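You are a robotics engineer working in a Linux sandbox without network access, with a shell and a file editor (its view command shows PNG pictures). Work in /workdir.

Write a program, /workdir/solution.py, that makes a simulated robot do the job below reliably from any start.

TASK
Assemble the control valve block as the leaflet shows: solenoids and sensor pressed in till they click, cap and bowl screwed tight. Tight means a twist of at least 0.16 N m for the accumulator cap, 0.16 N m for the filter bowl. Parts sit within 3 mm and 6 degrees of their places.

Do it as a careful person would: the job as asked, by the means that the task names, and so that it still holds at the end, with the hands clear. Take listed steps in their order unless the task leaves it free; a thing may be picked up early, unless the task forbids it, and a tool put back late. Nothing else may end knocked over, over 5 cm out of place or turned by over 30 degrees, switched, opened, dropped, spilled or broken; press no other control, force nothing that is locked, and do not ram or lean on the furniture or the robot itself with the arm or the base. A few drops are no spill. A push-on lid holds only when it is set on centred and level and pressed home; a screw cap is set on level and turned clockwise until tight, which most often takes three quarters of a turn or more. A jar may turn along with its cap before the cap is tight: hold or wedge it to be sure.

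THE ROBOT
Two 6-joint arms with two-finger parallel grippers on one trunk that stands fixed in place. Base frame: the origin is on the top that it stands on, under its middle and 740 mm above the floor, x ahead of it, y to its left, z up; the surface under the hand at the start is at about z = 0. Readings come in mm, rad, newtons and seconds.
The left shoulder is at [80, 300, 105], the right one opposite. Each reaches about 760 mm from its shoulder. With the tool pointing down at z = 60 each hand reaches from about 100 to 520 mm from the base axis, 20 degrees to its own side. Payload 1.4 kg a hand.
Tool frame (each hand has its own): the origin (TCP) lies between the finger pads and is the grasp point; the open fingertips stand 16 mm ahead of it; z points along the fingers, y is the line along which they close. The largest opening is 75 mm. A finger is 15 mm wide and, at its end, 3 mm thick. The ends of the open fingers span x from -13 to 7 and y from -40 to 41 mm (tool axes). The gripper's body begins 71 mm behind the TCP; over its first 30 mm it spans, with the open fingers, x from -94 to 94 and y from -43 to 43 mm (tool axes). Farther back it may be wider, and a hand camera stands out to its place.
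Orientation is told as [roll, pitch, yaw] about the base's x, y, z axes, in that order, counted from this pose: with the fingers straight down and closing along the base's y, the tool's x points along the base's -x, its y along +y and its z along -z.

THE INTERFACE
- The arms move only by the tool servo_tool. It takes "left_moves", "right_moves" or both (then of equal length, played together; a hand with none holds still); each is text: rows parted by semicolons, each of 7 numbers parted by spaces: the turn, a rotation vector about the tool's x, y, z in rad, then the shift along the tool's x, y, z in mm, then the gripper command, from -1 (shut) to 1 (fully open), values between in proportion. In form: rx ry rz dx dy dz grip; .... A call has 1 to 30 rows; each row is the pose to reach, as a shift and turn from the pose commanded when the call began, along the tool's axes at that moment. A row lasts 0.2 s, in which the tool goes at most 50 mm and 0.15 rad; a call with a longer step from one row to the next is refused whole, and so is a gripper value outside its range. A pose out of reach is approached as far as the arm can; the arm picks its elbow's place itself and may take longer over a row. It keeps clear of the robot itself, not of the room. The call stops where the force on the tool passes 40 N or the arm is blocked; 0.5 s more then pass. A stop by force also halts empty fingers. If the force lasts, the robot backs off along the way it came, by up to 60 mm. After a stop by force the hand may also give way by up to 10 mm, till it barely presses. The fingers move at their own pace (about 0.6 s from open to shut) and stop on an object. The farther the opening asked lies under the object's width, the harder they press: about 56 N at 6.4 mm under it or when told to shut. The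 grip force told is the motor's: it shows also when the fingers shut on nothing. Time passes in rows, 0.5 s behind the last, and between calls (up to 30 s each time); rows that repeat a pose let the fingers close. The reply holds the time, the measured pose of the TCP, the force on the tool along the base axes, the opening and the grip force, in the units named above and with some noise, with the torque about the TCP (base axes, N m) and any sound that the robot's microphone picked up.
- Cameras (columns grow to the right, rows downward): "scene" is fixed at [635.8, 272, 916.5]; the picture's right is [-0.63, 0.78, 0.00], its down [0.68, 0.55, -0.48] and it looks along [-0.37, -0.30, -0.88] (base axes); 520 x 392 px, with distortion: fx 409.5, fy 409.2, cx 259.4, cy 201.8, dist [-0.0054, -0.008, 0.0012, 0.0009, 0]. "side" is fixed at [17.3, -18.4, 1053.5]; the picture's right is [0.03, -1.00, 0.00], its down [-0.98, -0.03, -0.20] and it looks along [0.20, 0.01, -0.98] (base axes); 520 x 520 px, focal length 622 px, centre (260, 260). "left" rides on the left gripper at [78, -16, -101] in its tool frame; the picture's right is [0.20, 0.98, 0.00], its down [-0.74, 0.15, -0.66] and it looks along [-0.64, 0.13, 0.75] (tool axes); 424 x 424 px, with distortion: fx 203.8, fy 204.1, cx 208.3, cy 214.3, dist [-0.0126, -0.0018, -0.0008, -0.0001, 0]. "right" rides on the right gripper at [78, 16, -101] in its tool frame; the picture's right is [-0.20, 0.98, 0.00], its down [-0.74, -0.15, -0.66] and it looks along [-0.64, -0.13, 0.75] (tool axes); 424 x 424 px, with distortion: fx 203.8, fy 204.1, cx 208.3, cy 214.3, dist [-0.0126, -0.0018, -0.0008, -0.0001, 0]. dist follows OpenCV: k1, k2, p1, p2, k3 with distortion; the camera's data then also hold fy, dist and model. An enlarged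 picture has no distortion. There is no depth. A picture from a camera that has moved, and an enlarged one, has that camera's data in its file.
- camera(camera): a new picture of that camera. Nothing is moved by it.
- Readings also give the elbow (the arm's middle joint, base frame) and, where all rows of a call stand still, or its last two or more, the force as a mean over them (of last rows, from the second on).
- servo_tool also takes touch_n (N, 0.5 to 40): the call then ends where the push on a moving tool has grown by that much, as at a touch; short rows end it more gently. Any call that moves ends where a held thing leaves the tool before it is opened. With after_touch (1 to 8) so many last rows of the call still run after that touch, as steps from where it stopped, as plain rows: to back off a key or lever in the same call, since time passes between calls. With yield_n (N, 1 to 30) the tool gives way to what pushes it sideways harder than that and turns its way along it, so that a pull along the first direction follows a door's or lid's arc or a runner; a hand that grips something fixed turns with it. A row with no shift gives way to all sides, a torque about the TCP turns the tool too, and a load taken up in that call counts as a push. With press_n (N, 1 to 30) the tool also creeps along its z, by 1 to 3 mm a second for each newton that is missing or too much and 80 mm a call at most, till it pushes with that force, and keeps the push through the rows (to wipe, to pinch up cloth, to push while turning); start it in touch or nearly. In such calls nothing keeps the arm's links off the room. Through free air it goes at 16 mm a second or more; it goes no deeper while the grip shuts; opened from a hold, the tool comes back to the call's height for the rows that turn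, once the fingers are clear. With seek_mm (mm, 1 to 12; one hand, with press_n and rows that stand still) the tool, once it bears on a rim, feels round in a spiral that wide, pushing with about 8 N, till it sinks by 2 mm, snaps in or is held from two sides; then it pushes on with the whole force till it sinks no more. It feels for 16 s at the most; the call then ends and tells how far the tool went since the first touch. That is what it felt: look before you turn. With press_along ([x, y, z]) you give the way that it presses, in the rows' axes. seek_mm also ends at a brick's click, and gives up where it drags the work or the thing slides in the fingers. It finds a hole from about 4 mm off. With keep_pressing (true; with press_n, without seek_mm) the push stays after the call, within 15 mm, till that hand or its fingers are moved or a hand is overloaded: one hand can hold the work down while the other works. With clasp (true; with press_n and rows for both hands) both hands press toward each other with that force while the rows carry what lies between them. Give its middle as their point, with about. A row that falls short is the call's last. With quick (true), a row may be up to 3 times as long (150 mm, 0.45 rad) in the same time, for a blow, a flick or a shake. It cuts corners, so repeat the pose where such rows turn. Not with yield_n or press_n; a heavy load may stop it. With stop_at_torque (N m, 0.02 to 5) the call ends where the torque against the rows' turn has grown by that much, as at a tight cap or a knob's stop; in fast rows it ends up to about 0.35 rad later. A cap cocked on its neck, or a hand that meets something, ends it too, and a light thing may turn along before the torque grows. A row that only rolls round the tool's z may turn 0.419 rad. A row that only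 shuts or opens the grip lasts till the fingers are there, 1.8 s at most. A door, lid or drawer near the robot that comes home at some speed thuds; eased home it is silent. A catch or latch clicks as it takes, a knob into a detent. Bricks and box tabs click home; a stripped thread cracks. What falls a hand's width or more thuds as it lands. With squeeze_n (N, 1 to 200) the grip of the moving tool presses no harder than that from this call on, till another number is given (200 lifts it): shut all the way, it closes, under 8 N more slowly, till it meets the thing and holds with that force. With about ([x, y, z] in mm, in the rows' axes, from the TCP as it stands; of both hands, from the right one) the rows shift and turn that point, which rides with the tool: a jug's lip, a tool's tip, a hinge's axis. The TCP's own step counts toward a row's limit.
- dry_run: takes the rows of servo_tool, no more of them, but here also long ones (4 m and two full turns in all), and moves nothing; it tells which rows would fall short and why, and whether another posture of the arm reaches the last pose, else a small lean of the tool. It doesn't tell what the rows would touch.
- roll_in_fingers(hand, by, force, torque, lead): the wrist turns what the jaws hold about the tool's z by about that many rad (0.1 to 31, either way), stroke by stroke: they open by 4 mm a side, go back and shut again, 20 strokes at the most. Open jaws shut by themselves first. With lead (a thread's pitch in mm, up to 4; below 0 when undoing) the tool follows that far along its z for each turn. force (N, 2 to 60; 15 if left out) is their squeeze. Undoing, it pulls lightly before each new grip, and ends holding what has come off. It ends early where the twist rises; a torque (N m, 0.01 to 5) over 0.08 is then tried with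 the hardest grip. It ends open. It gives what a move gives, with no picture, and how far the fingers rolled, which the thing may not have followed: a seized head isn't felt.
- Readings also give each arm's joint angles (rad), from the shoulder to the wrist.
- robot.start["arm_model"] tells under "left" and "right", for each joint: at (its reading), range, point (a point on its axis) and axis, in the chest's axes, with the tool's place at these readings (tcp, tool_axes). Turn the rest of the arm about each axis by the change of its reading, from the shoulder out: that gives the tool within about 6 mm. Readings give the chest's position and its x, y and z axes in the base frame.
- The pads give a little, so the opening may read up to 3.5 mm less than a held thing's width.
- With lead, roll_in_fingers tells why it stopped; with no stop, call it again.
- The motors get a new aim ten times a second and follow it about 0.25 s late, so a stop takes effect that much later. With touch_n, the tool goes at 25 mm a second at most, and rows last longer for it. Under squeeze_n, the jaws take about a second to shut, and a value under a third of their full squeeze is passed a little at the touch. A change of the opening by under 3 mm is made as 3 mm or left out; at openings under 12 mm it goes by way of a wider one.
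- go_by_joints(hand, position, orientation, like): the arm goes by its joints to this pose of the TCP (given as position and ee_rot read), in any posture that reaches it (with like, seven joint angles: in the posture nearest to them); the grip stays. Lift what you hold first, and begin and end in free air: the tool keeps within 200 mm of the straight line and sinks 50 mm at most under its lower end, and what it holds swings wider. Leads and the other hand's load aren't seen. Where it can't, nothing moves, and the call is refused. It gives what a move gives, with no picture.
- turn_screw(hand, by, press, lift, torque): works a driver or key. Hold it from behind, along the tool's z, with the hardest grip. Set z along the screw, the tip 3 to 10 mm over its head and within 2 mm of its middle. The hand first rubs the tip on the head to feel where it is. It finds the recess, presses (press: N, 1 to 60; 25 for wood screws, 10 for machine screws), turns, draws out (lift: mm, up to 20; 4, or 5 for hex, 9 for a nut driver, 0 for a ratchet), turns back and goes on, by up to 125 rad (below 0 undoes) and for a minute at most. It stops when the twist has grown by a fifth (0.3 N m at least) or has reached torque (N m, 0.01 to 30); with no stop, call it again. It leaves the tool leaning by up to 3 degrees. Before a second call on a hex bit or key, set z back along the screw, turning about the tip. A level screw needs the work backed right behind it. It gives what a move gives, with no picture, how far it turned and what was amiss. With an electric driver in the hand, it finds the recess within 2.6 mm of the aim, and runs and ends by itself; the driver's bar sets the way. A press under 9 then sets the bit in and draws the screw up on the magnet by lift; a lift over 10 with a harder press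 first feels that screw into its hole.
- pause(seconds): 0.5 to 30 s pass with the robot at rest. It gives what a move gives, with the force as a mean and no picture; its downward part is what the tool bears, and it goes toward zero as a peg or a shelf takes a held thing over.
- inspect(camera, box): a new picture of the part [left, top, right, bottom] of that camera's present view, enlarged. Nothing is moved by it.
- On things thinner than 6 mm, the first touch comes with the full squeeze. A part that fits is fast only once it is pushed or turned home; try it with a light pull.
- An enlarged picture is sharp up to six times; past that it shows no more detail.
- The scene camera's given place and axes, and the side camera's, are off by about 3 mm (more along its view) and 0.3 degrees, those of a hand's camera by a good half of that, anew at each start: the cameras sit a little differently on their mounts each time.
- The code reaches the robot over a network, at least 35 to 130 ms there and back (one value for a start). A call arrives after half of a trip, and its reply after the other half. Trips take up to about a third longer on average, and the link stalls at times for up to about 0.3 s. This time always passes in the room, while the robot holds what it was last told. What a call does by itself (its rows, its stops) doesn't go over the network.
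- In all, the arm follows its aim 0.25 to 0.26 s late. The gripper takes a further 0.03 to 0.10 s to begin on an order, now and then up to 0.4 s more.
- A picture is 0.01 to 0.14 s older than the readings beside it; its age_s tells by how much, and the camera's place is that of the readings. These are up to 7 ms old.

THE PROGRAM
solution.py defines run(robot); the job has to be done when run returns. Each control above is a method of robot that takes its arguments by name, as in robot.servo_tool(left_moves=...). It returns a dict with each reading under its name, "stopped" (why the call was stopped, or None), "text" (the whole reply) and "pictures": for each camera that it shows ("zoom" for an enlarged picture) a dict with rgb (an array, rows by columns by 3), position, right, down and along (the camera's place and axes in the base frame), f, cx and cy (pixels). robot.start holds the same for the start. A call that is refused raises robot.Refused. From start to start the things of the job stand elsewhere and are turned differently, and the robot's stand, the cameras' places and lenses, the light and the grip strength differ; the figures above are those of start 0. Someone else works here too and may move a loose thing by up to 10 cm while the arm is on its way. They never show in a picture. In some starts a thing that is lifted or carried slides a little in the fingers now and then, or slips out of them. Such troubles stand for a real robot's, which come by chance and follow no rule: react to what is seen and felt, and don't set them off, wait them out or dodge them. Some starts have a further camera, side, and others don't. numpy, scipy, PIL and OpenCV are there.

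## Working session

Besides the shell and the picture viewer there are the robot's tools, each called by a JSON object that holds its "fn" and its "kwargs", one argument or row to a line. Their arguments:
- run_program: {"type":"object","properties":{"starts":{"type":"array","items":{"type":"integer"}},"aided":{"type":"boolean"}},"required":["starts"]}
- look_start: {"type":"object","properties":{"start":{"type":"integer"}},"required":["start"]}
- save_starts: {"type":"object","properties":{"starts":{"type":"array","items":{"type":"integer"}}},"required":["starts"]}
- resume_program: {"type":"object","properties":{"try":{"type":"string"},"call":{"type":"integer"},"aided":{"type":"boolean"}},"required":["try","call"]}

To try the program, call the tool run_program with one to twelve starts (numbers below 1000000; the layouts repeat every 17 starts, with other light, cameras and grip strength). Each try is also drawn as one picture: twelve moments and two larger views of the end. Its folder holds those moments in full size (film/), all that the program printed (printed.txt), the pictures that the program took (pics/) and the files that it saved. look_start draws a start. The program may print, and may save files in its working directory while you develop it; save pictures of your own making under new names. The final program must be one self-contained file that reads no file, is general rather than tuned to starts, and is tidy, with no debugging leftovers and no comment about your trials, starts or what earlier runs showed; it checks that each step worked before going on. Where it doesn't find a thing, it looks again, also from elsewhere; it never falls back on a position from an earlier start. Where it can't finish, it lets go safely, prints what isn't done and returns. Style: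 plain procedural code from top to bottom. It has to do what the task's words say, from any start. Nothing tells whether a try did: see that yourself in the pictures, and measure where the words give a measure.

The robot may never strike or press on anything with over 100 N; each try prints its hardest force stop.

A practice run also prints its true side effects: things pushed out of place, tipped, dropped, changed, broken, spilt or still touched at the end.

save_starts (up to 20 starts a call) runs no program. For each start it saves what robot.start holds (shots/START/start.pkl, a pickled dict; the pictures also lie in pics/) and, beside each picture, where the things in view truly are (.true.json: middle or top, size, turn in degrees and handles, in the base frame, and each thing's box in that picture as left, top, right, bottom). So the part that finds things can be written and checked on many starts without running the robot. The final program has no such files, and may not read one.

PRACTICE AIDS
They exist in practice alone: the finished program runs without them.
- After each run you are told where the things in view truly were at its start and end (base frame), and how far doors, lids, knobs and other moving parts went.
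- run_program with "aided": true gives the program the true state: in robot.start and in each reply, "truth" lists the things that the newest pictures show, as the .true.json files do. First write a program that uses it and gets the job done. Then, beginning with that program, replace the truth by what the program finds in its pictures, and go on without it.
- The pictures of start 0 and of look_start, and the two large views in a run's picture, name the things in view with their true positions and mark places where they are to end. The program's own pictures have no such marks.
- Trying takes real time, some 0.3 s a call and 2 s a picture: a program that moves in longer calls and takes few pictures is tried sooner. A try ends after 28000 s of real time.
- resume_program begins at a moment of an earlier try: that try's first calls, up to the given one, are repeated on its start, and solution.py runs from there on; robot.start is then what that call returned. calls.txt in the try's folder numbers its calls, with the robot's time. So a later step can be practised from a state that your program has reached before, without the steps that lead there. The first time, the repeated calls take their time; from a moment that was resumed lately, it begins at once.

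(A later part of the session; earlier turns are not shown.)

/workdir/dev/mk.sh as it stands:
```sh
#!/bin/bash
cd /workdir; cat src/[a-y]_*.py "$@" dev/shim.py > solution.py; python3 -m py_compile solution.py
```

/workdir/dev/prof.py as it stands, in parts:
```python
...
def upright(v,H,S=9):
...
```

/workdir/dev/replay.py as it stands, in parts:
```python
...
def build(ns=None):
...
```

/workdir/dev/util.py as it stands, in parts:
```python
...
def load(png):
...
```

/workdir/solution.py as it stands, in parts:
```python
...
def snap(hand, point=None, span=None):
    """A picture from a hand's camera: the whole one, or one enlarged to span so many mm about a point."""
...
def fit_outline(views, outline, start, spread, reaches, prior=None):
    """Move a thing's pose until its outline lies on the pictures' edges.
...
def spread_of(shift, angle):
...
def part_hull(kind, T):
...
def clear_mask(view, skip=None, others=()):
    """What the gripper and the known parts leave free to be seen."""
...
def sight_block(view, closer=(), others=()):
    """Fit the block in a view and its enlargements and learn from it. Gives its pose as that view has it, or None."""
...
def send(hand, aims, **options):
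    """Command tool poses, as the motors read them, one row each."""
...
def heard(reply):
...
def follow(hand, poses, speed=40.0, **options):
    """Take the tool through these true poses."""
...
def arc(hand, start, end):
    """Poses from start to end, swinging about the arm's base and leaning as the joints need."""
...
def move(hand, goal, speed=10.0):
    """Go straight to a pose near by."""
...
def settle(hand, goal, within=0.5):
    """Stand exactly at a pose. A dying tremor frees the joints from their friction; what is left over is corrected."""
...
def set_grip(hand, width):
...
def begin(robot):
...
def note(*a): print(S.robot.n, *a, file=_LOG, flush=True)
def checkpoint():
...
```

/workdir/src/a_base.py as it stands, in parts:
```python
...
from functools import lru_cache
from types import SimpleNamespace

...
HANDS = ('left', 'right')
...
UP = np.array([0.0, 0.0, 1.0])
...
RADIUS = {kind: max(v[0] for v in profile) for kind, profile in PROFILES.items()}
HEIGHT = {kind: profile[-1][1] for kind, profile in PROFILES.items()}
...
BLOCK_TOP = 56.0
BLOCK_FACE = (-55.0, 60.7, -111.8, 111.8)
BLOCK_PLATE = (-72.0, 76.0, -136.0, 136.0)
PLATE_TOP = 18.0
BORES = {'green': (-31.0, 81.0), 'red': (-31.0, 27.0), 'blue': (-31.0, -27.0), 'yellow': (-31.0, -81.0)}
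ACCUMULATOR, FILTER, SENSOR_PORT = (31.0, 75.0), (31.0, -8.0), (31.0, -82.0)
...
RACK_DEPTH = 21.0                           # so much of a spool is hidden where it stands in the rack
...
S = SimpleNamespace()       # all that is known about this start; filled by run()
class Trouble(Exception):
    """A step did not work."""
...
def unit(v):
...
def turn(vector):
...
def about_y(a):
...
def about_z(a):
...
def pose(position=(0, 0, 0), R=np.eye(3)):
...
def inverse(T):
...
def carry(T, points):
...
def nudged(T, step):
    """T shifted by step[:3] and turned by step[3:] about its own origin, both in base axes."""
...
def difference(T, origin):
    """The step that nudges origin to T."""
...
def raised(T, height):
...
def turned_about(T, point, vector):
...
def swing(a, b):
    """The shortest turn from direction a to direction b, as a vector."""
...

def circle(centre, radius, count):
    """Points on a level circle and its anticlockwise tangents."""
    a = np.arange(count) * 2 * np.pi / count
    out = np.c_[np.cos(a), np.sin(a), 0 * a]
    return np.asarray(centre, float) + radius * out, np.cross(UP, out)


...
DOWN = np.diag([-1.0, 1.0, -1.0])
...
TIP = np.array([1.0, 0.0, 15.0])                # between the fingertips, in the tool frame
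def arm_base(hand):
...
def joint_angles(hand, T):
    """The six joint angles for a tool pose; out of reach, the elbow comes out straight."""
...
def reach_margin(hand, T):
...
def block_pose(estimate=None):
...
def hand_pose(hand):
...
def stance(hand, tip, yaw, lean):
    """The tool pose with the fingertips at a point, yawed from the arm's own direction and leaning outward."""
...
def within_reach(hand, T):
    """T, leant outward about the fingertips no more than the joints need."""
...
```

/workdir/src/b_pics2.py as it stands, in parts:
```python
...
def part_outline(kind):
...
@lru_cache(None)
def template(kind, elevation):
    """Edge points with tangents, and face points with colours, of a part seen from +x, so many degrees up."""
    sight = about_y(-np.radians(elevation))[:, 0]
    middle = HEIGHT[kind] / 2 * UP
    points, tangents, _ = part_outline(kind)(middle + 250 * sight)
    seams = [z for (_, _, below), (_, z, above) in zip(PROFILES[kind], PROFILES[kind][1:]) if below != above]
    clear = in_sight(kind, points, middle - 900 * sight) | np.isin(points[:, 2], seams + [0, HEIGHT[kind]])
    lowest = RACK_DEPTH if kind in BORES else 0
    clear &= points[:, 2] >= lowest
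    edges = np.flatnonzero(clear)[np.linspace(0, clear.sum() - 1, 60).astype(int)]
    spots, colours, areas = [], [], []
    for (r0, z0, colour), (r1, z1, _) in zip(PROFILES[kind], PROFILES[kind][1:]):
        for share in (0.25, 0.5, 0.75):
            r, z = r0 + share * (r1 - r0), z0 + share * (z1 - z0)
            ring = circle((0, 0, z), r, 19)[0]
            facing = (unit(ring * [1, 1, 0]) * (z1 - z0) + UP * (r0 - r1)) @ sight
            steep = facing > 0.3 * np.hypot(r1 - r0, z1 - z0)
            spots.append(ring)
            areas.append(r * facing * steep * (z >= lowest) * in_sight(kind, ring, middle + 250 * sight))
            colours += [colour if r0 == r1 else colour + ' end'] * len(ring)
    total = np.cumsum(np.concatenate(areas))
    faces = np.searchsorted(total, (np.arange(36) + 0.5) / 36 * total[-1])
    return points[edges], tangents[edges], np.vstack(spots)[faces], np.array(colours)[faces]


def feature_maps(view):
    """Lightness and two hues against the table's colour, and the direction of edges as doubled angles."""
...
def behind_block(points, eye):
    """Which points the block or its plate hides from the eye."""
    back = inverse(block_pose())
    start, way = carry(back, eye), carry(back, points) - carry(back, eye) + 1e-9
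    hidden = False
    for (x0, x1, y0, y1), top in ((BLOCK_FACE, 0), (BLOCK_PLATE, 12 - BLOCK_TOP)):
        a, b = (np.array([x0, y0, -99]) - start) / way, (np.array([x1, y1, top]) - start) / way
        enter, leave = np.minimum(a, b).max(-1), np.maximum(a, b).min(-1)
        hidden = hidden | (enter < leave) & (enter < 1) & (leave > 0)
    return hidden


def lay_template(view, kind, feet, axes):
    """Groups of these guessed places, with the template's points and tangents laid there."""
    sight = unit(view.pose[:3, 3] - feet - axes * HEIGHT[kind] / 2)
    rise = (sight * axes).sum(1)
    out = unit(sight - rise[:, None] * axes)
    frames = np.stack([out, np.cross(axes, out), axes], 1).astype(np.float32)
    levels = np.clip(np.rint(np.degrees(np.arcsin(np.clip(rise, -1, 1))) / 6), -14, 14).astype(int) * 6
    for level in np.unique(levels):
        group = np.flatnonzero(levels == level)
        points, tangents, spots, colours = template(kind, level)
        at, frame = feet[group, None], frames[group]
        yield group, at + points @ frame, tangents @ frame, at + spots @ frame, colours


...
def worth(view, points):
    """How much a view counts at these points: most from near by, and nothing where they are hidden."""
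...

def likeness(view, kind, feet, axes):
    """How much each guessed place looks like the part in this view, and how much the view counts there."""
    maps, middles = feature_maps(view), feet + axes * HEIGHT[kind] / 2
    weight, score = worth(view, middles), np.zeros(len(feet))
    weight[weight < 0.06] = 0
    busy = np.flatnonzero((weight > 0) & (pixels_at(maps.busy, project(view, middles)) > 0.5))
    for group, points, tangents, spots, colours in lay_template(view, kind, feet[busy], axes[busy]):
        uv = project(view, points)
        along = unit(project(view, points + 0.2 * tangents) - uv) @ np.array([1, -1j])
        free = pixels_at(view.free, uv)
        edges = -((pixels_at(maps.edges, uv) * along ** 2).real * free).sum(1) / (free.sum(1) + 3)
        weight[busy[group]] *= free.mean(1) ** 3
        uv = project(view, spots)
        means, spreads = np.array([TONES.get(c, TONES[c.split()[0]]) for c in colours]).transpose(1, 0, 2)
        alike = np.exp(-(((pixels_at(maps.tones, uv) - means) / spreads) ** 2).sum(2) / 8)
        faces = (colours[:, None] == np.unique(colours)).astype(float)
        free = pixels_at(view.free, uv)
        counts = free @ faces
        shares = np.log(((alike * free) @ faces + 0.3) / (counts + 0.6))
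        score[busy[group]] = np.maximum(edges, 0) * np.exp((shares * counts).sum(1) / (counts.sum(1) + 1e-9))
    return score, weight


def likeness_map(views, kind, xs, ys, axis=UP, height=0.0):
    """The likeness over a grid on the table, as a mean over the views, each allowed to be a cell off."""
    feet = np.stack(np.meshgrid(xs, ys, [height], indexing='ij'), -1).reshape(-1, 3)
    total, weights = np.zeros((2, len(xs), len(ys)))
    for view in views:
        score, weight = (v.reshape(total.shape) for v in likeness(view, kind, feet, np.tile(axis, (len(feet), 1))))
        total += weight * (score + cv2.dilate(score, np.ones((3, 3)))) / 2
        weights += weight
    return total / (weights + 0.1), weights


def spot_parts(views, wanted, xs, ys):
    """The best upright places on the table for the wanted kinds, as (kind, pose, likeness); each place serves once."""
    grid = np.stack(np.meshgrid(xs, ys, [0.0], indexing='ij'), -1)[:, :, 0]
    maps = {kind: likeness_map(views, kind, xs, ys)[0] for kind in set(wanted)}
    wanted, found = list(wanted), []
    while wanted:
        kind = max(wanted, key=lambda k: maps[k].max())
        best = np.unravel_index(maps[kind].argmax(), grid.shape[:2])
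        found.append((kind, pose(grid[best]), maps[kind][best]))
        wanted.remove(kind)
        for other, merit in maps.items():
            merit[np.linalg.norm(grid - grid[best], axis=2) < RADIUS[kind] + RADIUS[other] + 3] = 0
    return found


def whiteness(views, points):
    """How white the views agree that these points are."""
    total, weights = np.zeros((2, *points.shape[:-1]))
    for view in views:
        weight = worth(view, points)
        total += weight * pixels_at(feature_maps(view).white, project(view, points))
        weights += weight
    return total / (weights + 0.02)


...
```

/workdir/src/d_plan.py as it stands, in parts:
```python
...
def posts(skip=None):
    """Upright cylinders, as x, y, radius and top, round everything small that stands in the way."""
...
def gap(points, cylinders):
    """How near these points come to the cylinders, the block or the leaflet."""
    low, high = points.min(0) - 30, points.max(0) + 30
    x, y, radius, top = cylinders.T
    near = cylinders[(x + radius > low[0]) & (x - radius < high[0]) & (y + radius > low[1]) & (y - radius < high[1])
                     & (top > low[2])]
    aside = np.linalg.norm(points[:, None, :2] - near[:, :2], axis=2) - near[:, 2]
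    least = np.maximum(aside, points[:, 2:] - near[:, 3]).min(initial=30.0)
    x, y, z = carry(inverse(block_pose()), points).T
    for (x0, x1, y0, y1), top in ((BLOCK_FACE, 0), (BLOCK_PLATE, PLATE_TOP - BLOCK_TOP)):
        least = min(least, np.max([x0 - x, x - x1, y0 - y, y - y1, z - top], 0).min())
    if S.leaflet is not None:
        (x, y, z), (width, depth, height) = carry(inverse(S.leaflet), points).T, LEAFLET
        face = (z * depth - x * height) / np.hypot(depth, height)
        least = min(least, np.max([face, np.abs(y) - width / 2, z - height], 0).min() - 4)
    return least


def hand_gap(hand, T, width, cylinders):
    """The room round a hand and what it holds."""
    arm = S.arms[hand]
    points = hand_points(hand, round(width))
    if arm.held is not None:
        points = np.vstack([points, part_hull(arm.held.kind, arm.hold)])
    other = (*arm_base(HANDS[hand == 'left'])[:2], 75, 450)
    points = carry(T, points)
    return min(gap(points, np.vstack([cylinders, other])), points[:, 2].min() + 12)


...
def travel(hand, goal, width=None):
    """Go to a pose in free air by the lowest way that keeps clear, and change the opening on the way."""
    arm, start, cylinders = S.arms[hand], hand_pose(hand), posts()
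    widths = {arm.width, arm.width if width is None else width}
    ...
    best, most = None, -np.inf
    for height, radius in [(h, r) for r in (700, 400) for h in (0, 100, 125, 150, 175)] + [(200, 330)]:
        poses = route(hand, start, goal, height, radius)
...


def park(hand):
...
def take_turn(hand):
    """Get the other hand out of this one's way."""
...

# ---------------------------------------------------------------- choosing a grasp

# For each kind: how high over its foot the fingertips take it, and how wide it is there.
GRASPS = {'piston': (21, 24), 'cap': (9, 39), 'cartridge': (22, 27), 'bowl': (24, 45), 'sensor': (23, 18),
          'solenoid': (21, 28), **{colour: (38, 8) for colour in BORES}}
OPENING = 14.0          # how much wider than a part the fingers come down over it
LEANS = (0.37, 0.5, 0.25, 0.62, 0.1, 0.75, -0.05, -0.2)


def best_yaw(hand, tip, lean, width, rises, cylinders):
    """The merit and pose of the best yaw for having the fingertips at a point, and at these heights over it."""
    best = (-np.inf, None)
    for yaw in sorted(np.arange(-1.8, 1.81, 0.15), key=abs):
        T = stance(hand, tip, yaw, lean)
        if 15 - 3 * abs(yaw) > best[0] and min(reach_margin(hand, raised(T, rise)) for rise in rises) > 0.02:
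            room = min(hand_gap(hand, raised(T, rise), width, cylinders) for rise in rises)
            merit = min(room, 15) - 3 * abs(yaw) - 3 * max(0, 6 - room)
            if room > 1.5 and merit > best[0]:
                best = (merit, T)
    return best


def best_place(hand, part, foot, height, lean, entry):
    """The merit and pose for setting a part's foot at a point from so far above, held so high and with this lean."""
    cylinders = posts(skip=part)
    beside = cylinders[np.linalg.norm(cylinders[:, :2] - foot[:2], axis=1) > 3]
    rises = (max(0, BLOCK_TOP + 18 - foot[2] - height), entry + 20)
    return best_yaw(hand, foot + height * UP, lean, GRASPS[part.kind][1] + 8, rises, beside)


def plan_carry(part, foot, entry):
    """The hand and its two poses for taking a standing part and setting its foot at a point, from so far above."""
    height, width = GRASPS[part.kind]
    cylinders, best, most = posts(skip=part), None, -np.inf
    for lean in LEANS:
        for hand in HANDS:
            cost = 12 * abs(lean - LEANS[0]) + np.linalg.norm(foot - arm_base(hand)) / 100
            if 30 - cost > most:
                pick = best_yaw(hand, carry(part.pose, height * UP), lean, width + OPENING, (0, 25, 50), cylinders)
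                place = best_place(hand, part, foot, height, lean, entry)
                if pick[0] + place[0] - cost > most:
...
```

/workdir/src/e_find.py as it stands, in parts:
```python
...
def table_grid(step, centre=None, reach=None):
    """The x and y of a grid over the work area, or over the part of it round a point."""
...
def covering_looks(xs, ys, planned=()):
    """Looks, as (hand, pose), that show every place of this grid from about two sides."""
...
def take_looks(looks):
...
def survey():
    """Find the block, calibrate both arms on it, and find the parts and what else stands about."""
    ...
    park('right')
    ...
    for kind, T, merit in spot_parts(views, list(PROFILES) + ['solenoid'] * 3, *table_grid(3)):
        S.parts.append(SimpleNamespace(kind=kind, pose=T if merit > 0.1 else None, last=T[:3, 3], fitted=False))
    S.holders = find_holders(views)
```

```bash
cd /workdir && python3 - <<'EOF'
def sub(f, *pairs):
    s=open(f).read()
    for a,b in pairs:
        assert s.count(a)==1,(f,a,s.count(a))
        s=s.replace(a,b)
    open(f,'w').write(s)
sub('src/a_base.py',
("PLATE_TOP = 18.0\n","PLATE_TOP, BOLT_TOP = 12.0, 18.0\n"),
('''def circle(centre''','''def tilt_of(T):
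    return np.arccos(np.clip(T[2, 2], -1, 1))


def middle_of(kind, T):
    return carry(T, HEIGHT[kind] / 2 * UP)


def circle(centre'''))
sub('src/b_pics2.py',
("(BLOCK_PLATE, 12 - BLOCK_TOP)","(BLOCK_PLATE, PLATE_TOP - BLOCK_TOP)"),
('''def template(kind, elevation):''','''def template(kind, elevation, upright):'''),
("lowest = RACK_DEPTH if kind in BORES else 0","lowest = RACK_DEPTH if kind in BORES and upright else 0"),
("colours += [colour if r0 == r1 else colour + ' end'] * len(ring)","colours += [colour + (' tipped' if not upright else '' if r0 == r1 else ' end')] * len(ring)"),
('''def lay_template(view, kind, feet, axes):
    """Groups of these guessed places, with the template's points and tangents laid there."""
    sight = unit(view.pose[:3, 3] - feet - axes * HEIGHT[kind] / 2)
    rise = (sight * axes).sum(1)
    out = unit(sight - rise[:, None] * axes)
    frames = np.stack([out, np.cross(axes, out), axes], 1).astype(np.float32)''',
'''def lay_template(view, kind, middles, axis):
    """Groups of these guessed places, with the template's points and tangents laid there."""
    sight, feet = unit(view.pose[:3, 3] - middles), middles - axis * HEIGHT[kind] / 2
    rise = sight @ axis
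    out = unit(sight - rise[:, None] * axis)
    frames = np.stack([out, np.cross(axis, out), 0 * out + axis], 1).astype(np.float32)'''),
("template(kind, level)","template(kind, level, bool(axis[2] > 0.7))"),
('''def likeness(view, kind, feet, axes):''','''def likeness(view, kind, middles, axis):'''),
('''    maps, middles = feature_maps(view), feet + axes * HEIGHT[kind] / 2
    weight, score = worth(view, middles), np.zeros(len(feet))''','''    maps, weight, score = feature_maps(view), worth(view, middles), np.zeros(len(middles))'''),
("lay_template(view, kind, feet[busy], axes[busy])","lay_template(view, kind, middles[busy], axis)"),
('''def likeness_map(views, kind, xs, ys, axis=UP, height=0.0):
    """The likeness over a grid on the table, as a mean over the views, each allowed to be a cell off."""
    feet = np.stack(np.meshgrid(xs, ys, [height], indexing='ij'), -1).reshape(-1, 3)
    total, weights = np.zeros((2, len(xs), len(ys)))
    for view in views:
        score, weight = (v.reshape(total.shape) for v in likeness(view, kind, feet, np.tile(axis, (len(feet), 1))))
        total += weight * (score + cv2.dilate(score, np.ones((3, 3)))) / 2
        weights += weight
    return total / (weights + 0.1), weights
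''','''def likeness_map(views, kind, middles, axis):
    """The likeness over a grid of places, as a mean over the views, each allowed to be a cell off."""
    total, weights = np.zeros((2, *middles.shape[:2]))
    for view in views:
        score, weight = (v.reshape(total.shape) for v in likeness(view, kind, middles.reshape(-1, 3), axis))
        total += weight * (score + cv2.dilate(score, np.ones((3, 3)))) / 2
        weights += weight
    return total / (weights + 0.1)


def grid_of(xs, ys, z=0.0):
    return np.stack(np.meshgrid(xs, ys, [z], indexing='ij'), -1)[:, :, 0]
'''),
('''    grid = np.stack(np.meshgrid(xs, ys, [0.0], indexing='ij'), -1)[:, :, 0]
    maps = {kind: likeness_map(views, kind, xs, ys)[0] for kind in set(wanted)}''',
'''    grid = grid_of(xs, ys)
    maps = {kind: likeness_map(views, kind, grid + HEIGHT[kind] / 2 * UP, UP) for kind in set(wanted)}'''),
('''def whiteness(views''','''def spot_part(views, part, xs, ys):
    """The likeness and pose of the best place for one part, standing, lying or upside down, on table or block."""
    kind, grid = part.kind, grid_of(xs, ys)
    x, y, _ = np.moveaxis(carry(inverse(block_pose()), grid), 2, 0)
    for (x0, x1, y0, y1), top in ((BLOCK_PLATE, PLATE_TOP), (BLOCK_FACE, BLOCK_TOP)):
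        grid[(x0 < x) & (x < x1) & (y0 < y) & (y < y1), 2] = top
    taken = [(middle_of(p.kind, p.pose), RADIUS[p.kind] + 0.7 * RADIUS[kind]) for p in S.parts if p.pose is not None]
    free = np.ones(grid.shape[:2])
    for point, radius in taken + [(point, 10) for point in part.mistaken]:
        free[np.linalg.norm(grid[..., :2] - point[:2], axis=2) < radius] = 0
    ways = [(UP, HEIGHT[kind] / 2, 1.0), (-UP, HEIGHT[kind] / 2, 0.8)]
    ways += [(axis, RADIUS[kind], 0.9) for axis in circle((0, 0, 0), 1, 32)[0]]
    found = []
    for axis, height, odds in ways:
        merit = odds * free * likeness_map(views, kind, grid + height * UP, axis)
        middle = grid[np.unravel_index(merit.argmax(), merit.shape)] + height * UP
        found.append((merit.max(), pose(middle - axis * HEIGHT[kind] / 2, turn(swing(UP, axis)))))
    return max(found, key=lambda each: each[0])


def whiteness(views'''))
sub('src/d_plan.py',
("(BLOCK_PLATE, PLATE_TOP - BLOCK_TOP)","(BLOCK_PLATE, BOLT_TOP - BLOCK_TOP)"),
("for h in (0, 100, 125, 150, 175)]","for h in (105, 125, 150, 175)]"))
sub('src/e_find.py',
("last=T[:3, 3], fitted=False))","last=T[:3, 3], mistaken=[],\n                                       fitted=False))"))
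s=open('src/e_find.py').read()
s+='''

def search(part):
    """Find a part that is not where it was: round that place first, then all over the table."""
    for reach, least in ((135, 0.17), (240, 0.15), (2000, 0.08)):
        views = take_looks(covering_looks(*table_grid(20 if reach < 200 else 25, part.last, reach)))
        merit, T = spot_part(views, part, *table_grid(3, part.last, reach))
        note('search', part.kind, reach, len(views), 'merit %.2f' % merit, middle_of(part.kind, T), T[:3, 2])
        if merit > least:
            part.pose, part.seen = T, False
            return
    raise Trouble('the %s was not found' % part.kind)
'''
open('src/e_find.py','w').write(s)

s=open('src/d_plan.py').read()
a=s.index('# ---------------------------------------------------------------- choosing a grasp')
s=s[:a]+'''# ---------------------------------------------------------------- choosing a grasp

# For each kind: how far from its foot the fingertips take it when it stands and when it lies, and its width there.
GRASPS = {'piston': (21, 22, 24), 'cap': (10, 19, 39), 'cartridge': (22, 30, 27), 'bowl': (24, 34, 45),
          'sensor': (23, 30, 18), 'solenoid': (21, 30, 28), **{colour: (38, 45, 8) for colour in BORES}}
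WIDTH = {kind: grasp[2] for kind, grasp in GRASPS.items()}
OPENING = 14.0          # how much wider than a part the fingers come down over it
LEANS = (0.37, 0.5, 0.25, 0.62, 0.1, 0.75, -0.05, -0.2)
YAWS = sorted(np.arange(-1.8, 1.81, 0.15), key=abs)


def merit_of(hand, T, width, rises, cylinders):
    """How good a pose is to work at, by the room round the hand there and at these heights over it."""
    if min(reach_margin(hand, raised(T, rise)) for rise in rises) < 0.02:
        return -np.inf
    room = min(hand_gap(hand, raised(T, rise), width, cylinders) for rise in rises)
    return min(room, 15) - 3 * max(0, 6 - room) if room > 1.5 else -np.inf


def best_yaw(hand, tip, lean, width, rises, cylinders, tilt=np.zeros(3)):
    """The merit and pose of the best yaw for having the fingertips at a point."""
    best = (-np.inf, None)
    for yaw in YAWS:
        if 15 - 3 * abs(yaw) > best[0]:
            T = turned_about(stance(hand, tip, yaw, lean), tip, tilt)
            merit = merit_of(hand, T, width, rises, cylinders) - 3 * abs(yaw)
            best = (merit, T) if merit > best[0] else best
    return best


def best_pick(hand, part, lean):
    """The merit and pose for taking a part that stands on either end."""
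    axis, height = part.pose[:3, 2], GRASPS[part.kind][0]
    tip = carry(part.pose, (height if axis[2] > 0 else HEIGHT[part.kind] - GRASPS[part.kind][1]) * UP)
    return best_yaw(hand, tip, lean, WIDTH[part.kind] + OPENING, (0, 25, 50), posts(skip=part),
                    swing(UP, axis * np.sign(axis[2])))


def best_place(hand, part, seat, height, lean):
    """The merit and pose for putting a part in its seat, held so high and with this lean."""
    foot, cylinders = carry(block_pose(), seat.place + seat.home * UP), posts(skip=part)
    beside = cylinders[np.linalg.norm(cylinders[:, :2] - foot[:2], axis=1) > 3]
    rises = (max(0, BLOCK_TOP + 18 - foot[2] - height), seat.first - seat.home + 20)
    return best_yaw(hand, foot + height * UP, lean, WIDTH[part.kind] + 8, rises, beside)


def plan_carry(part, seat):
    """The hand and its pose for taking a standing part so that it can go straight to its seat, or None."""
    best, most = None, -np.inf
    for lean in LEANS if tilt_of(part.pose) < 0.5 else ():
        for hand in HANDS:
            cost = 12 * abs(lean - LEANS[0]) + np.linalg.norm(carry(block_pose(), seat.place) - arm_base(hand)) / 100
            if 30 - cost > most:
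                merit, pick = best_pick(hand, part, lean)
                if merit + 15 - cost > most:
                    merit += best_place(hand, part, seat, GRASPS[part.kind][0], lean)[0] - cost
                    best, most = ((hand, pick), merit) if merit > most else (best, most)
    return best


def picks(part):
    """All ways to take a part however it stands or lies, as (hand, pose), the roomiest first."""
    axis, found = part.pose[:3, 2], []
    for hand in HANDS:
        for lean in (0.7, 0.6, 0.78, 0.37, 0.15, 0.0, -0.2, -0.4, -0.6, -0.7):
            if abs(axis[2]) > 0.7:
                found.append((*best_pick(hand, part, lean), hand))
                continue
            point = carry(part.pose, GRASPS[part.kind][1] * UP)
            for way in (axis, -axis):
                R = about_z(np.arctan2(way[1], way[0])) @ about_y(-lean) @ DOWN
                lowest = point[2] - RADIUS[part.kind] + 1.5 + 6 * abs(np.sin(lean))
                T = pose(point - R @ TIP + (max(point[2] - 5, lowest) - point[2]) * UP, R)
                found.append((merit_of(hand, T, WIDTH[part.kind] + OPENING, (0, 25, 50), posts(skip=part)), T, hand))
    return [(hand, T) for merit, T, hand in sorted(found, key=lambda each: -each[0]) if merit > -np.inf]


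def free_spots(hand, part):
    """Clear places on the table that this hand reaches well, those near the block first."""
    spots, cylinders = grid_of(*table_grid(35)).reshape(-1, 3), posts(skip=part)
    away = np.linalg.norm((spots - arm_base(hand))[:, :2], axis=1)
    spots = spots[(200 < away) & (away < 430) & (spots[:, 0] > 130)]
    ring = circle((0, 0, 5), 25, 8)[0]
    spots = [spot for spot in spots if gap(spot + ring, cylinders) > 28]
    return sorted(spots, key=lambda spot: np.linalg.norm(spot - block_pose()[:3, 3]))


def landings(hand, part, hold, upright):
    """Tool poses that set a part, held so, on a clear place of the table: upright, or else on its side."""
    lean = np.arctan2(-hold[0, 2], -hold[2, 2])
    lean -= 0 if upright else np.sign(lean) * np.pi / 2
    cylinders = posts(skip=part)
    for spot in free_spots(hand, part) if abs(lean) < 1.1 else ():
        for yaw in YAWS:
            T = stance(hand, spot, yaw, lean)
            T = raised(T, -part_hull(part.kind, T @ hold)[:, 2].min())
            if merit_of(hand, T, WIDTH[part.kind] + OPENING, (0, 40), cylinders) > 9:
                yield T


def imagine(part, T, test):
    """What a test gives for the part at another pose."""
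    before, part.pose = part.pose, T
    result = test()
    part.pose = before
    return result


def plan_shift(part, seat, steps):
    """The hand, its pose for taking a part and that for setting it down where it can be fitted in so many steps."""
    def fits():
        return plan_carry(part, seat) if steps == 1 else plan_shift(part, seat, steps - 1)

    for hand, pick in picks(part):
        hold = inverse(pick) @ part.pose
        for landing in islice(landings(hand, part, hold, steps == 1), 0, 40, 5):
            if imagine(part, landing @ hold, fits):
                return hand, pick, landing
    return None
'''
s=s.replace("    return min(gap(points, np.vstack([cylinders, other])), points[:, 2].min() + 12)",
"    near = np.linalg.norm(points - carry(T, TIP), axis=1) < 45\n    return min(gap(points, np.vstack([cylinders, other])), (points[:, 2] + np.where(near, 12, 0)).min())")
open('src/d_plan.py','w').write(s)
sub('src/a_base.py',("from types import","from itertools import islice\nfrom types import"))
EOF
cat > src/f_work.py <<'EOF'


# ---------------------------------------------------------------- taking a part

FINE = [3, 2, 1.6, 1.5, 1.2, 1.2]


def close_up(hand, kind, T):
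    return snap(hand, middle_of(kind, T), 1.4 * np.hypot(HEIGHT[kind], 2 * RADIUS[kind]))


def best_fit(view, mask, outline, starts, spread):
    """The best of the fits from these starts; the first one is favoured."""
    fits = [fit_outline([(view, mask)], outline, T, spread, FINE) for T in starts]
    return max(fits, key=lambda fit: fit.matched * fit.share * (1.2 if fit is fits[0] else 1))


def examine(hand, part, reach):
    """Measure the pose of a loose part near where it was thought to be."""
    kind, middle, whole = part.kind, middle_of(part.kind, part.pose), snap(hand)
    sight_block(whole)
    near = np.arange(-reach, reach + 0.1, 1.5)
    grid = middle + grid_of(near, near)
    merit = likeness_map([whole], kind, grid, part.pose[:3, 2])
    T = nudged(part.pose, np.r_[grid[np.unravel_index(merit.argmax(), merit.shape)] - middle, 0, 0, 0])
    close = close_up(hand, kind, T)
    mask, outline = clear_mask(close, part), part_outline(kind)
    if abs(T[2, 2]) > 0.7:
        fit = best_fit(close, mask, outline, [T], spread_of([3, 3, 2], [0.004, 0.004, 1e-4]))
        others = [0.2 * axis for axis in circle((0, 0, 0), 1, 8)[0]]
    else:
        starts = [turned_about(T, middle_of(kind, T), angle * UP) for angle in (0, 0.1, -0.1, 0.2, -0.2)]
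        fit = best_fit(close, mask, outline, starts, spread_of([3, 3, 2], [0.01, 0.01, 0.1]))
        others = [np.pi * UP] + [angle * np.cross(UP, T[:3, 2]) for angle in (0.15, -0.15, 0.3, -0.3)]
    note('examine', kind, 'merit %.2f' % merit.max(), 'moved', middle_of(kind, fit.pose) - middle, 'at', middle_of(kind, fit.pose), fit.pose[:3, 2], 'share %.2f' % fit.share, fit.matched)
    if fit.share < 0.65:
        starts = [turned_about(T, middle_of(kind, T), vector) for vector in others]
        other = best_fit(close, mask, outline, starts, spread_of([3, 3, 2], 0.1))
        note('   tilted', middle_of(kind, other.pose), other.pose[:3, 2], 'share %.2f' % other.share, other.matched)
        fit = other if other.share > fit.share + 0.1 else fit
    if fit.share < 0.48 or merit.max() < 0.06:
        part.pose, part.last = None, middle
        part.mistaken = part.mistaken[-2:] + [middle] * (not part.seen)
        raise Trouble('the %s is not where it was' % kind)
    part.pose, part.seen = fit.pose, True


def check_hold(hand, view):
    """Measure how the part lies in the fingers; it may have slid or swung."""
    arm, here = S.arms[hand], hand_pose(hand)
    outline, T = part_outline(arm.held.kind), here @ arm.hold
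    spread = spread_of(1.5, 0.02)
    starts = [raised(T, -slid) for slid in (0, 3, 6, 9, -3)]
    fit = best_fit(view, view.free, outline, starts, spread)
    if fit.share < 0.6:
        starts = [turned_about(nudged(each, np.r_[aside * here[:3, 0], 0, 0, 0]), carry(here, TIP / 2), angle * here[:3, 1])
                  for each in starts for aside in (0, 3, -3) for angle in (0, 0.1, -0.1, 0.2, -0.2, 0.3, -0.3)]
        fit = best_fit(view, view.free, outline, starts, spread)
    d = difference(fit.pose, T)
    note('hold', 'change', d[:3] @ here[:3, :3], d[3:] @ here[:3, :3] * 57, 'share %.2f' % fit.share, fit.matched, 'w', arm.width)
    if fit.share > 0.45:
        arm.hold = inverse(here) @ fit.pose


def take(hand, part, pick):
    """Take a part at this pose, corrected by what the camera shows on the way down, and lift it."""
    arm, kind, planned = S.arms[hand], part.kind, part.pose
    above = part_hull(kind, planned)[:, 2].max() - carry(pick, TIP)[2]

    def grasp():
        T = turned_about(pick, planned[:3, 3], swing(planned[:3, 2], part.pose[:3, 2]))
        return pose(T[:3, 3] + part.pose[:3, 3] - planned[:3, 3], T[:3, :3])

    take_turn(hand)
    travel(hand, within_reach(hand, raised(pick, max(above + 25, 70 - carry(pick, TIP)[2]))), WIDTH[kind] + OPENING)
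    examine(hand, part, 12)
    if reach_margin(hand, grasp()) < -0.03 or hand_gap(hand, grasp(), arm.width, posts(skip=part)) < 0:
        raise Trouble('the %s needs another grasp' % kind)
    settle(hand, raised(grasp(), above + 8), 1.5)
    move(hand, raised(grasp(), 3))
    examine(hand, part, 3)
    settle(hand, raised(grasp(), 1), 0.8)
    set_grip(hand, 0)
    note('width', arm.width)
    if not -4.5 < arm.width - WIDTH[kind] < 1.5:
        set_grip(hand, WIDTH[kind] + OPENING)
        raise Trouble('the fingers missed the %s' % kind)
    arm.held, arm.hold, part.pose = part, inverse(hand_pose(hand)) @ part.pose, None
    rise(hand, 40)
    check_hold(hand, close_up(hand, kind, hand_pose(hand) @ arm.hold))


def lower(hand, start, depth):
    """Lower the tool from a pose by so much, or till it is held up. Gives how far it has come."""
    aim, aside = 0.0, np.zeros(3)
    while True:
        way = hand_pose(hand)[:3, 3] - start[:3, 3]
        note('   lower', way, 'lag %.1f' % (aim + way[2]), S.arms[hand].force)
        if -way[2] > depth - 1 or aim + way[2] > 6:
            return -way[2]
        aim += np.clip(depth + way[2], 2, 4)
        aside = np.clip(aside - 0.3 * way * [1, 1, 0], -1.5, 1.5)
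        move(hand, pose(start[:3, 3] + aside - aim * UP, start[:3, :3]), 3)


def let_go(hand, T, opening=8.0):
    """Ease off, open the fingers and draw them up off the part, which is then at T."""
    arm = S.arms[hand]
    move(hand, hand_pose(hand))
    part, arm.held = arm.held, None
    part.pose = T
    set_grip(hand, WIDTH[part.kind] + opening)
    rise(hand, part_hull(part.kind, T)[:, 2].max() + 18 - carry(hand_pose(hand), TIP)[2])


def set_down(hand, landing):
    """Set the held part on the table with the tool about at this pose."""
    arm = S.arms[hand]
    kind, T = arm.held.kind, landing @ arm.hold
    axis = UP if T[2, 2] > 0.7 else unit(T[:3, 2] * [1, 1, 0])
    landing = turned_about(landing, middle_of(kind, T), swing(T[:3, 2], axis))
    landing = raised(landing, -part_hull(kind, landing @ arm.hold)[:, 2].min())
    travel(hand, raised(landing, 30))
    settle(hand, raised(landing, 14), 1.5)
    lower(hand, raised(landing, 14), 24)
    T = hand_pose(hand) @ arm.hold
    note('set down', T[:3, 3], T[:3, 2])
    let_go(hand, raised(T, -part_hull(kind, T)[:, 2].min()), OPENING)


# ---------------------------------------------------------------- putting it in

def seat_of(kind, place):
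    """Heights of a part's foot over the block's face: at the first rim, safely inside, when let go, and home."""
    first, inside, free, home = {'piston': (10, 5, -5, -12), 'cap': (22, 9, 2, 0), 'cartridge': (10, 5, 1, 0),
                                 'bowl': (45, 9, 2, 0), 'sensor': (0, -3, -7, -12),
                                 'solenoid': (16, -1.5, -4, -6)}.get(kind, (0, -22, -33, -40))
    return SimpleNamespace(place=np.array([*place, 0.0]), first=first, inside=inside, free=free, home=home)


def pose_for(hand, block, foot):
    """The tool pose, yawed as it is now, at which the held part stands upright with its foot at a point of the block."""
    here = hand_pose(hand)
    T = here @ S.arms[hand].hold
    here = turned_about(here, T[:3, 3], swing(T[:3, 2], block[:3, 2]))
    return pose(here[:3, 3] + carry(block, foot) - T[:3, 3], here[:3, :3])


def regard(hand, seat):
    """Look at the held part and its seat together. Gives the block's pose as seen from here."""
    arm = S.arms[hand]
    kind, T = arm.held.kind, hand_pose(hand) @ arm.hold
    whole = snap(hand)
    mouth = carry(block_pose(), seat.place + seat.first * UP)
    close = snap(hand, (carry(T, 0.8 * HEIGHT[kind] * UP) + mouth) / 2, HEIGHT[kind] + 45)
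    block = sight_block(whole, [close], [SimpleNamespace(kind=kind, pose=T)])
    check_hold(hand, close)
    note('regard', None if block is None else difference(block, block_pose()) * [1, 1, 1, 57, 57, 57])
    return block_pose() if block is None else block


def insert(hand, seat):
    """Bring the held part into its seat. Gives the height of its foot."""
    arm = S.arms[hand]
    part, arm.held = arm.held, None
    lean = np.arctan2(-arm.hold[0, 2], -arm.hold[2, 2])
    T = best_place(hand, part, seat, carry(inverse(arm.hold), TIP)[2], lean)[1]
    arm.held = part
    if T is None:
        raise Trouble('the %s cannot be put in as it is held' % part.kind)
    travel(hand, raised(T, seat.first - seat.home + 20))
    block = regard(hand, seat)
    for aside in [np.zeros(3)] * 2 + list(circle((0, 0, 0), 1.5, 4)[0]):
        settle(hand, pose_for(hand, block, seat.place + (seat.first + 5) * UP), 1.0)
        block = regard(hand, seat)
        start = pose_for(hand, block, seat.place + aside + (seat.first + 4) * UP)
        settle(hand, start)
        level = seat.first + 4 - lower(hand, start, seat.first + 4 - seat.free)
        note('level %.1f' % level, 'STALL' if level >= seat.inside else '')
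        if level < seat.inside:
            return level
        move(hand, start)
    raise Trouble('the %s does not go in' % part.kind)


def press_home(hand):
    """Press the held part down till it clicks."""
    arm = S.arms[hand]
    for force in (18, 24, 29):
        before = hand_pose(hand)
        reply = send(hand, [arm.aim] * 12, press_n=force, press_along=list(-UP @ arm.aim[:3, :3]))
        note('press', force, difference(hand_pose(hand), before)[:3], arm.force, heard(reply))
        if 'snap' in heard(reply) or 'click' in heard(reply):
            return
    raise Trouble('the %s does not click' % arm.held.kind)


def seated_level(hand, part, seat):
    """How high the foot of a part stands in its seat; None if it is not seen upright there."""
    whole, close = snap(hand), close_up(hand, part.kind, part.pose)
    block = sight_block(whole, [close])
    block = block_pose() if block is None else block
    hidden = {'piston': 23, 'cartridge': 11, 'cap': 0, 'bowl': 0, 'sensor': 12, 'solenoid': 6}.get(part.kind, 38)

    def outline(eye):
        points, tangents, tints = part_outline(part.kind)(eye)
        shown = points[:, 2] >= hidden
        return points[shown], tangents[shown], tints[shown]

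    starts = [block @ pose(seat.place + (seat.home + z) * UP) for z in (0, 2.5, 5, 7.5, 10)]
    fit = best_fit(close, clear_mask(close, part), outline, starts, spread_of([1, 1, 2], [0.02, 0.02, 1e-4]))
    T = inverse(block) @ fit.pose
    note('seat', part.kind, T[:3, 3] - seat.place - seat.home * UP, T[:2, 2] * 57, 'share %.2f' % fit.share, fit.matched)
    return T[2, 3] if fit.share > 0.35 and tilt_of(T) < 0.08 and np.hypot(*(T[:3, 3] - seat.place)[:2]) < 2.5 else None


# ---------------------------------------------------------------- screwing

PITCH = 1.5
TIGHT = 0.4         # N m; well over what is asked, since the joints' friction shows in the reading


def plan_strokes(part, tip):
    """The hand, its lean and the yaws from which and to which it can turn a part about the upright."""
    cylinders, best = posts(skip=part), (0, None)
    cylinders = cylinders[np.linalg.norm(cylinders[:, :2] - tip[:2], axis=1) > 3]
    for lean in (0.0, 0.15, 0.3):
        for hand in sorted(HANDS, key=lambda h: np.linalg.norm(tip - arm_base(h))):
            first = None
            for yaw in np.arange(1.6, -1.61, -0.1):
                good = merit_of(hand, stance(hand, tip, yaw, lean), WIDTH[part.kind] + 12, (0, 8), cylinders) > 6
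                first = None if not good else yaw if first is None else first
                if good and first - yaw > best[0] + 0.3 * (best[1] is not None and best[1][:2] != (hand, lean)):
                    best = (first - yaw, (hand, lean, first, yaw))
    if best[0] < 0.6:
        raise Trouble('there is no room to turn the %s' % part.kind)
    return best[1]


def stroke(hand, tip, lean, first, last):
    """Turn what the fingers hold clockwise, bearing lightly on it. Gives the twist at the end."""
    arm, yaw = S.arms[hand], first
    while yaw > last and arm.torque[2] < TIGHT:
        yaw -= 0.3 if arm.torque[2] < 0.11 else 0.04
        yaw = max(yaw, last)
        T = stance(hand, tip - (2.5 + PITCH * (first - yaw) / (2 * np.pi)) * UP, yaw, lean)
        reply = follow(hand, [T], 10)
        note('   turn %.2f' % yaw, difference(T, hand_pose(hand))[[0, 1, 2, 5]] * [1, 1, 1, 1000], arm.torque[2], arm.force, arm.width)
        if reply['stopped']:
            raise Trouble('the turn was stopped')
    twist = arm.torque[2]
    move(hand, hand_pose(hand))
    return twist


def screw_tight(part, seat, level):
    """Screw a cap or bowl down, stroke by stroke, till it is both tight and home."""
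    height, width = GRASPS[part.kind][0] + 1, WIDTH[part.kind]
    hand, lean, first, last = plan_strokes(part, carry(block_pose(), seat.place + height * UP))
    note('screw', hand, lean, first, last)
    take_turn(hand)
    tip = carry(block_pose(), seat.place + (level + height) * UP)
    travel(hand, within_reach(hand, raised(stance(hand, tip, first, lean), HEIGHT[part.kind] - height + 18)), width + 12)
    settle(hand, within_reach(hand, raised(stance(hand, tip, first, lean), HEIGHT[part.kind] - height + 6)), 1.5)
    for _ in range(int(36 / (first - last)) + 1):
        tip = carry(block_pose(), seat.place + (level + height) * UP)
        follow(hand, arc(hand, hand_pose(hand), stance(hand, tip, first, lean)), 14)
        settle(hand, stance(hand, tip, first, lean), 1.0)
        set_grip(hand, 0)
        twist = stroke(hand, tip, lean, first, last) if abs(S.arms[hand].width - width) < 4 else 0.0
        set_grip(hand, width + 12)
        level = seated_level(hand, part, seat)
        if level is None:
            raise Trouble('the %s does not sit on its neck' % part.kind)
        part.pose = block_pose() @ pose(seat.place + level * UP)
        if twist >= TIGHT and level < seat.home + 3:
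            rise(hand, HEIGHT[part.kind] - height + 18)
            return
    raise Trouble('the %s does not get tight' % part.kind)


# ---------------------------------------------------------------- the job

STEPS = [('piston', ACCUMULATOR), ('cap', ACCUMULATOR), ('cartridge', FILTER), ('bowl', FILTER), ('sensor', SENSOR_PORT),
         *BORES.items(), *[('solenoid', place) for place in BORES.values()]]


def fetch(kind, seat):
    """Get a part of this kind into a hand that can put it in its seat. Gives the hand."""
    for _ in range(4):
        loose = [part for part in S.parts if part.kind == kind and not part.fitted]
        part = min(loose, key=lambda part: 1e4 if part.pose is None else 1e3 * tilt_of(part.pose)
                   + np.linalg.norm(part.pose[:3, 3] - carry(block_pose(), seat.place)))
        if part.pose is None:
            search(part)
        plan = plan_carry(part, seat) or next(filter(None, (plan_shift(part, seat, n) for n in (1, 2, 3))), None)
        if plan is None:
            raise Trouble('the %s cannot be reached' % kind)
        hand, pick, *landing = plan
        note('=====', kind, hand, joint_angles(hand, pick), [(joint_angles(hand, T), T[:3, 3]) for T in landing])
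        take(hand, part, pick)
        if not landing:
            return hand
        set_down(hand, landing[0])
    raise Trouble('the %s does not stay upright' % kind)


def fit_part(kind, seat):
    hand = fetch(kind, seat)
    part, level = S.arms[hand].held, insert(hand, seat)
    if kind in ('sensor', 'solenoid'):
        press_home(hand)
    let_go(hand, block_pose() @ pose(seat.place + (level if kind in ('cap', 'bowl') else seat.home) * UP))
    part.fitted = True
    level = seated_level(hand, part, seat)
    if kind in ('cap', 'bowl'):
        screw_tight(part, seat, level)


def get_clear():
    """After a step has failed: draw the hand up, and set down what it holds."""
    hand = S.working
    arm = S.arms[hand]
    lowest = carry(hand_pose(hand), TIP)[2] - (0 if arm.held is None else 45)
    rise(hand, np.clip(125 - lowest, 5, 90))
    if arm.held is not None:
        part, arm.held = arm.held, None
        landing = next(chain(landings(hand, part, arm.hold, True), landings(hand, part, arm.hold, False)), None)
        arm.held = part
        if landing is None:
            raise Trouble('there is no place for the %s' % part.kind)
        set_down(hand, landing)


def run(robot):
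    begin(robot)
    survey()
    note('block', S.estimate[:3], [(p.kind, p.last[:2], p.pose is not None) for p in S.parts], len(S.holders))
    work(STEPS)


def work(steps):
    for kind, place in steps:
        for attempt in range(6):
            checkpoint()
            try:
                fit_part(kind, seat_of(kind, place))
                break
            except Trouble as trouble:
                print(S.robot.n, trouble)
                note('TROUBLE', trouble)
                get_clear()
        else:
            break
    park(S.working)
EOF
sed -i 's/from itertools import islice/from itertools import chain, islice/' src/a_base.py
sed -i 's/^                                       fitted=False))/                                       seen=False, fitted=False))/' src/e_find.py
dev/mk.sh && python3 -m pyflakes solution.py 2>/dev/null | head; cd dev && cat > t13.py <<'EOF'
from replay import *
ns=build(globals())
d=pickle.load(open('../runs/014_start3/state_122.pkl','rb')); vars(S).update(d)
for p in S.parts: p.mistaken=[]; p.seen=False
rng=np.random.default_rng(0)
for kind,place in STEPS[2:]:
    part=[p for p in S.parts if p.kind==kind and not p.fitted][0]; seat=seat_of(kind,place); T0=part.pose
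    t=time.time(); r=plan_carry(part,seat); print(kind,T0[:2,3],'direct',r and r[0],'%.1f'%(time.time()-t),end=' | ')
    for a in (0,1.2,2.4,3.14,-2,-.8,None):
        axis=-UP if a is None else np.array([np.cos(a),np.sin(a),0]); mid=np.r_[T0[:2,3],HEIGHT[kind]/2 if a is None else RADIUS[kind]]
        part.pose=pose(mid-axis*HEIGHT[kind]/2,turn(swing(UP,axis))); t=time.time()
        for n in (1,2,3):
            r=plan_shift(part,seat,n)
            if r: break
        print(n if r else 'X', r[0][0] if r else '','%.1fs'%(time.time()-t),end=', ',flush=True)
    part.pose=T0; print()
    if kind=='solenoid': break
EOF
timeout 500 python3 t13.py
```

```text
cartridge [187.  181.8] direct left 0.0 | 2 l 3.0s, 2 l 5.0s, 2 l 3.9s, 2 l 2.0s, 1 r 0.1s, 2 r 1.4s, X  14.9s, 
bowl [562.  487.8] direct left 0.0 | 2 l 1.3s, 2 l 0.3s, 1 l 0.1s, 1 l 0.1s, 1 l 0.7s, 2 l 0.8s, 2 l 2.9s, 
sensor [ 448.  -121.2] direct right 0.0 | 2 r 2.1s, 1 l 0.0s, 2 r 5.3s, 1 l 2.8s, 1 r 1.7s, 2 r 2.2s, X  16.6s, 
green [145.  196.8] direct left 0.0 | 2 l 3.3s, 1 l 0.1s, 2 r 0.2s, 1 l 0.1s, 2 l 0.3s, X  0.1s, X  16.3s, 
red [265.  472.8] direct left 0.4 | X  0.2s, X  0.2s, X  0.3s, X  0.2s, X  0.2s, X  0.4s, X  18.3s, 
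blue [325.  364.8] direct left 0.0 | 2 l 0.4s, 2 l 0.3s, 2 l 0.4s, 2 l 0.3s, 2 l 0.3s, 2 l 0.5s, X  8.5s, 
yellow [265.  433.8] direct left 0.4 | X  0.2s, X  0.2s, X  0.4s, X  0.2s, X  0.2s, X  0.4s, X  18.4s, 
solenoid [ 211.  -142.2] direct left 0.0 | 2 l 2.0s, 1 l 2.0s, 1 l 2.9s, 1 l 7.0s, 2 l 2.6s, 1 r 1.9s, X  24.2s, 
```

```bash
cd /workdir && dev/mk.sh && wc -l solution.py
```

```text
1604 solution.py
```

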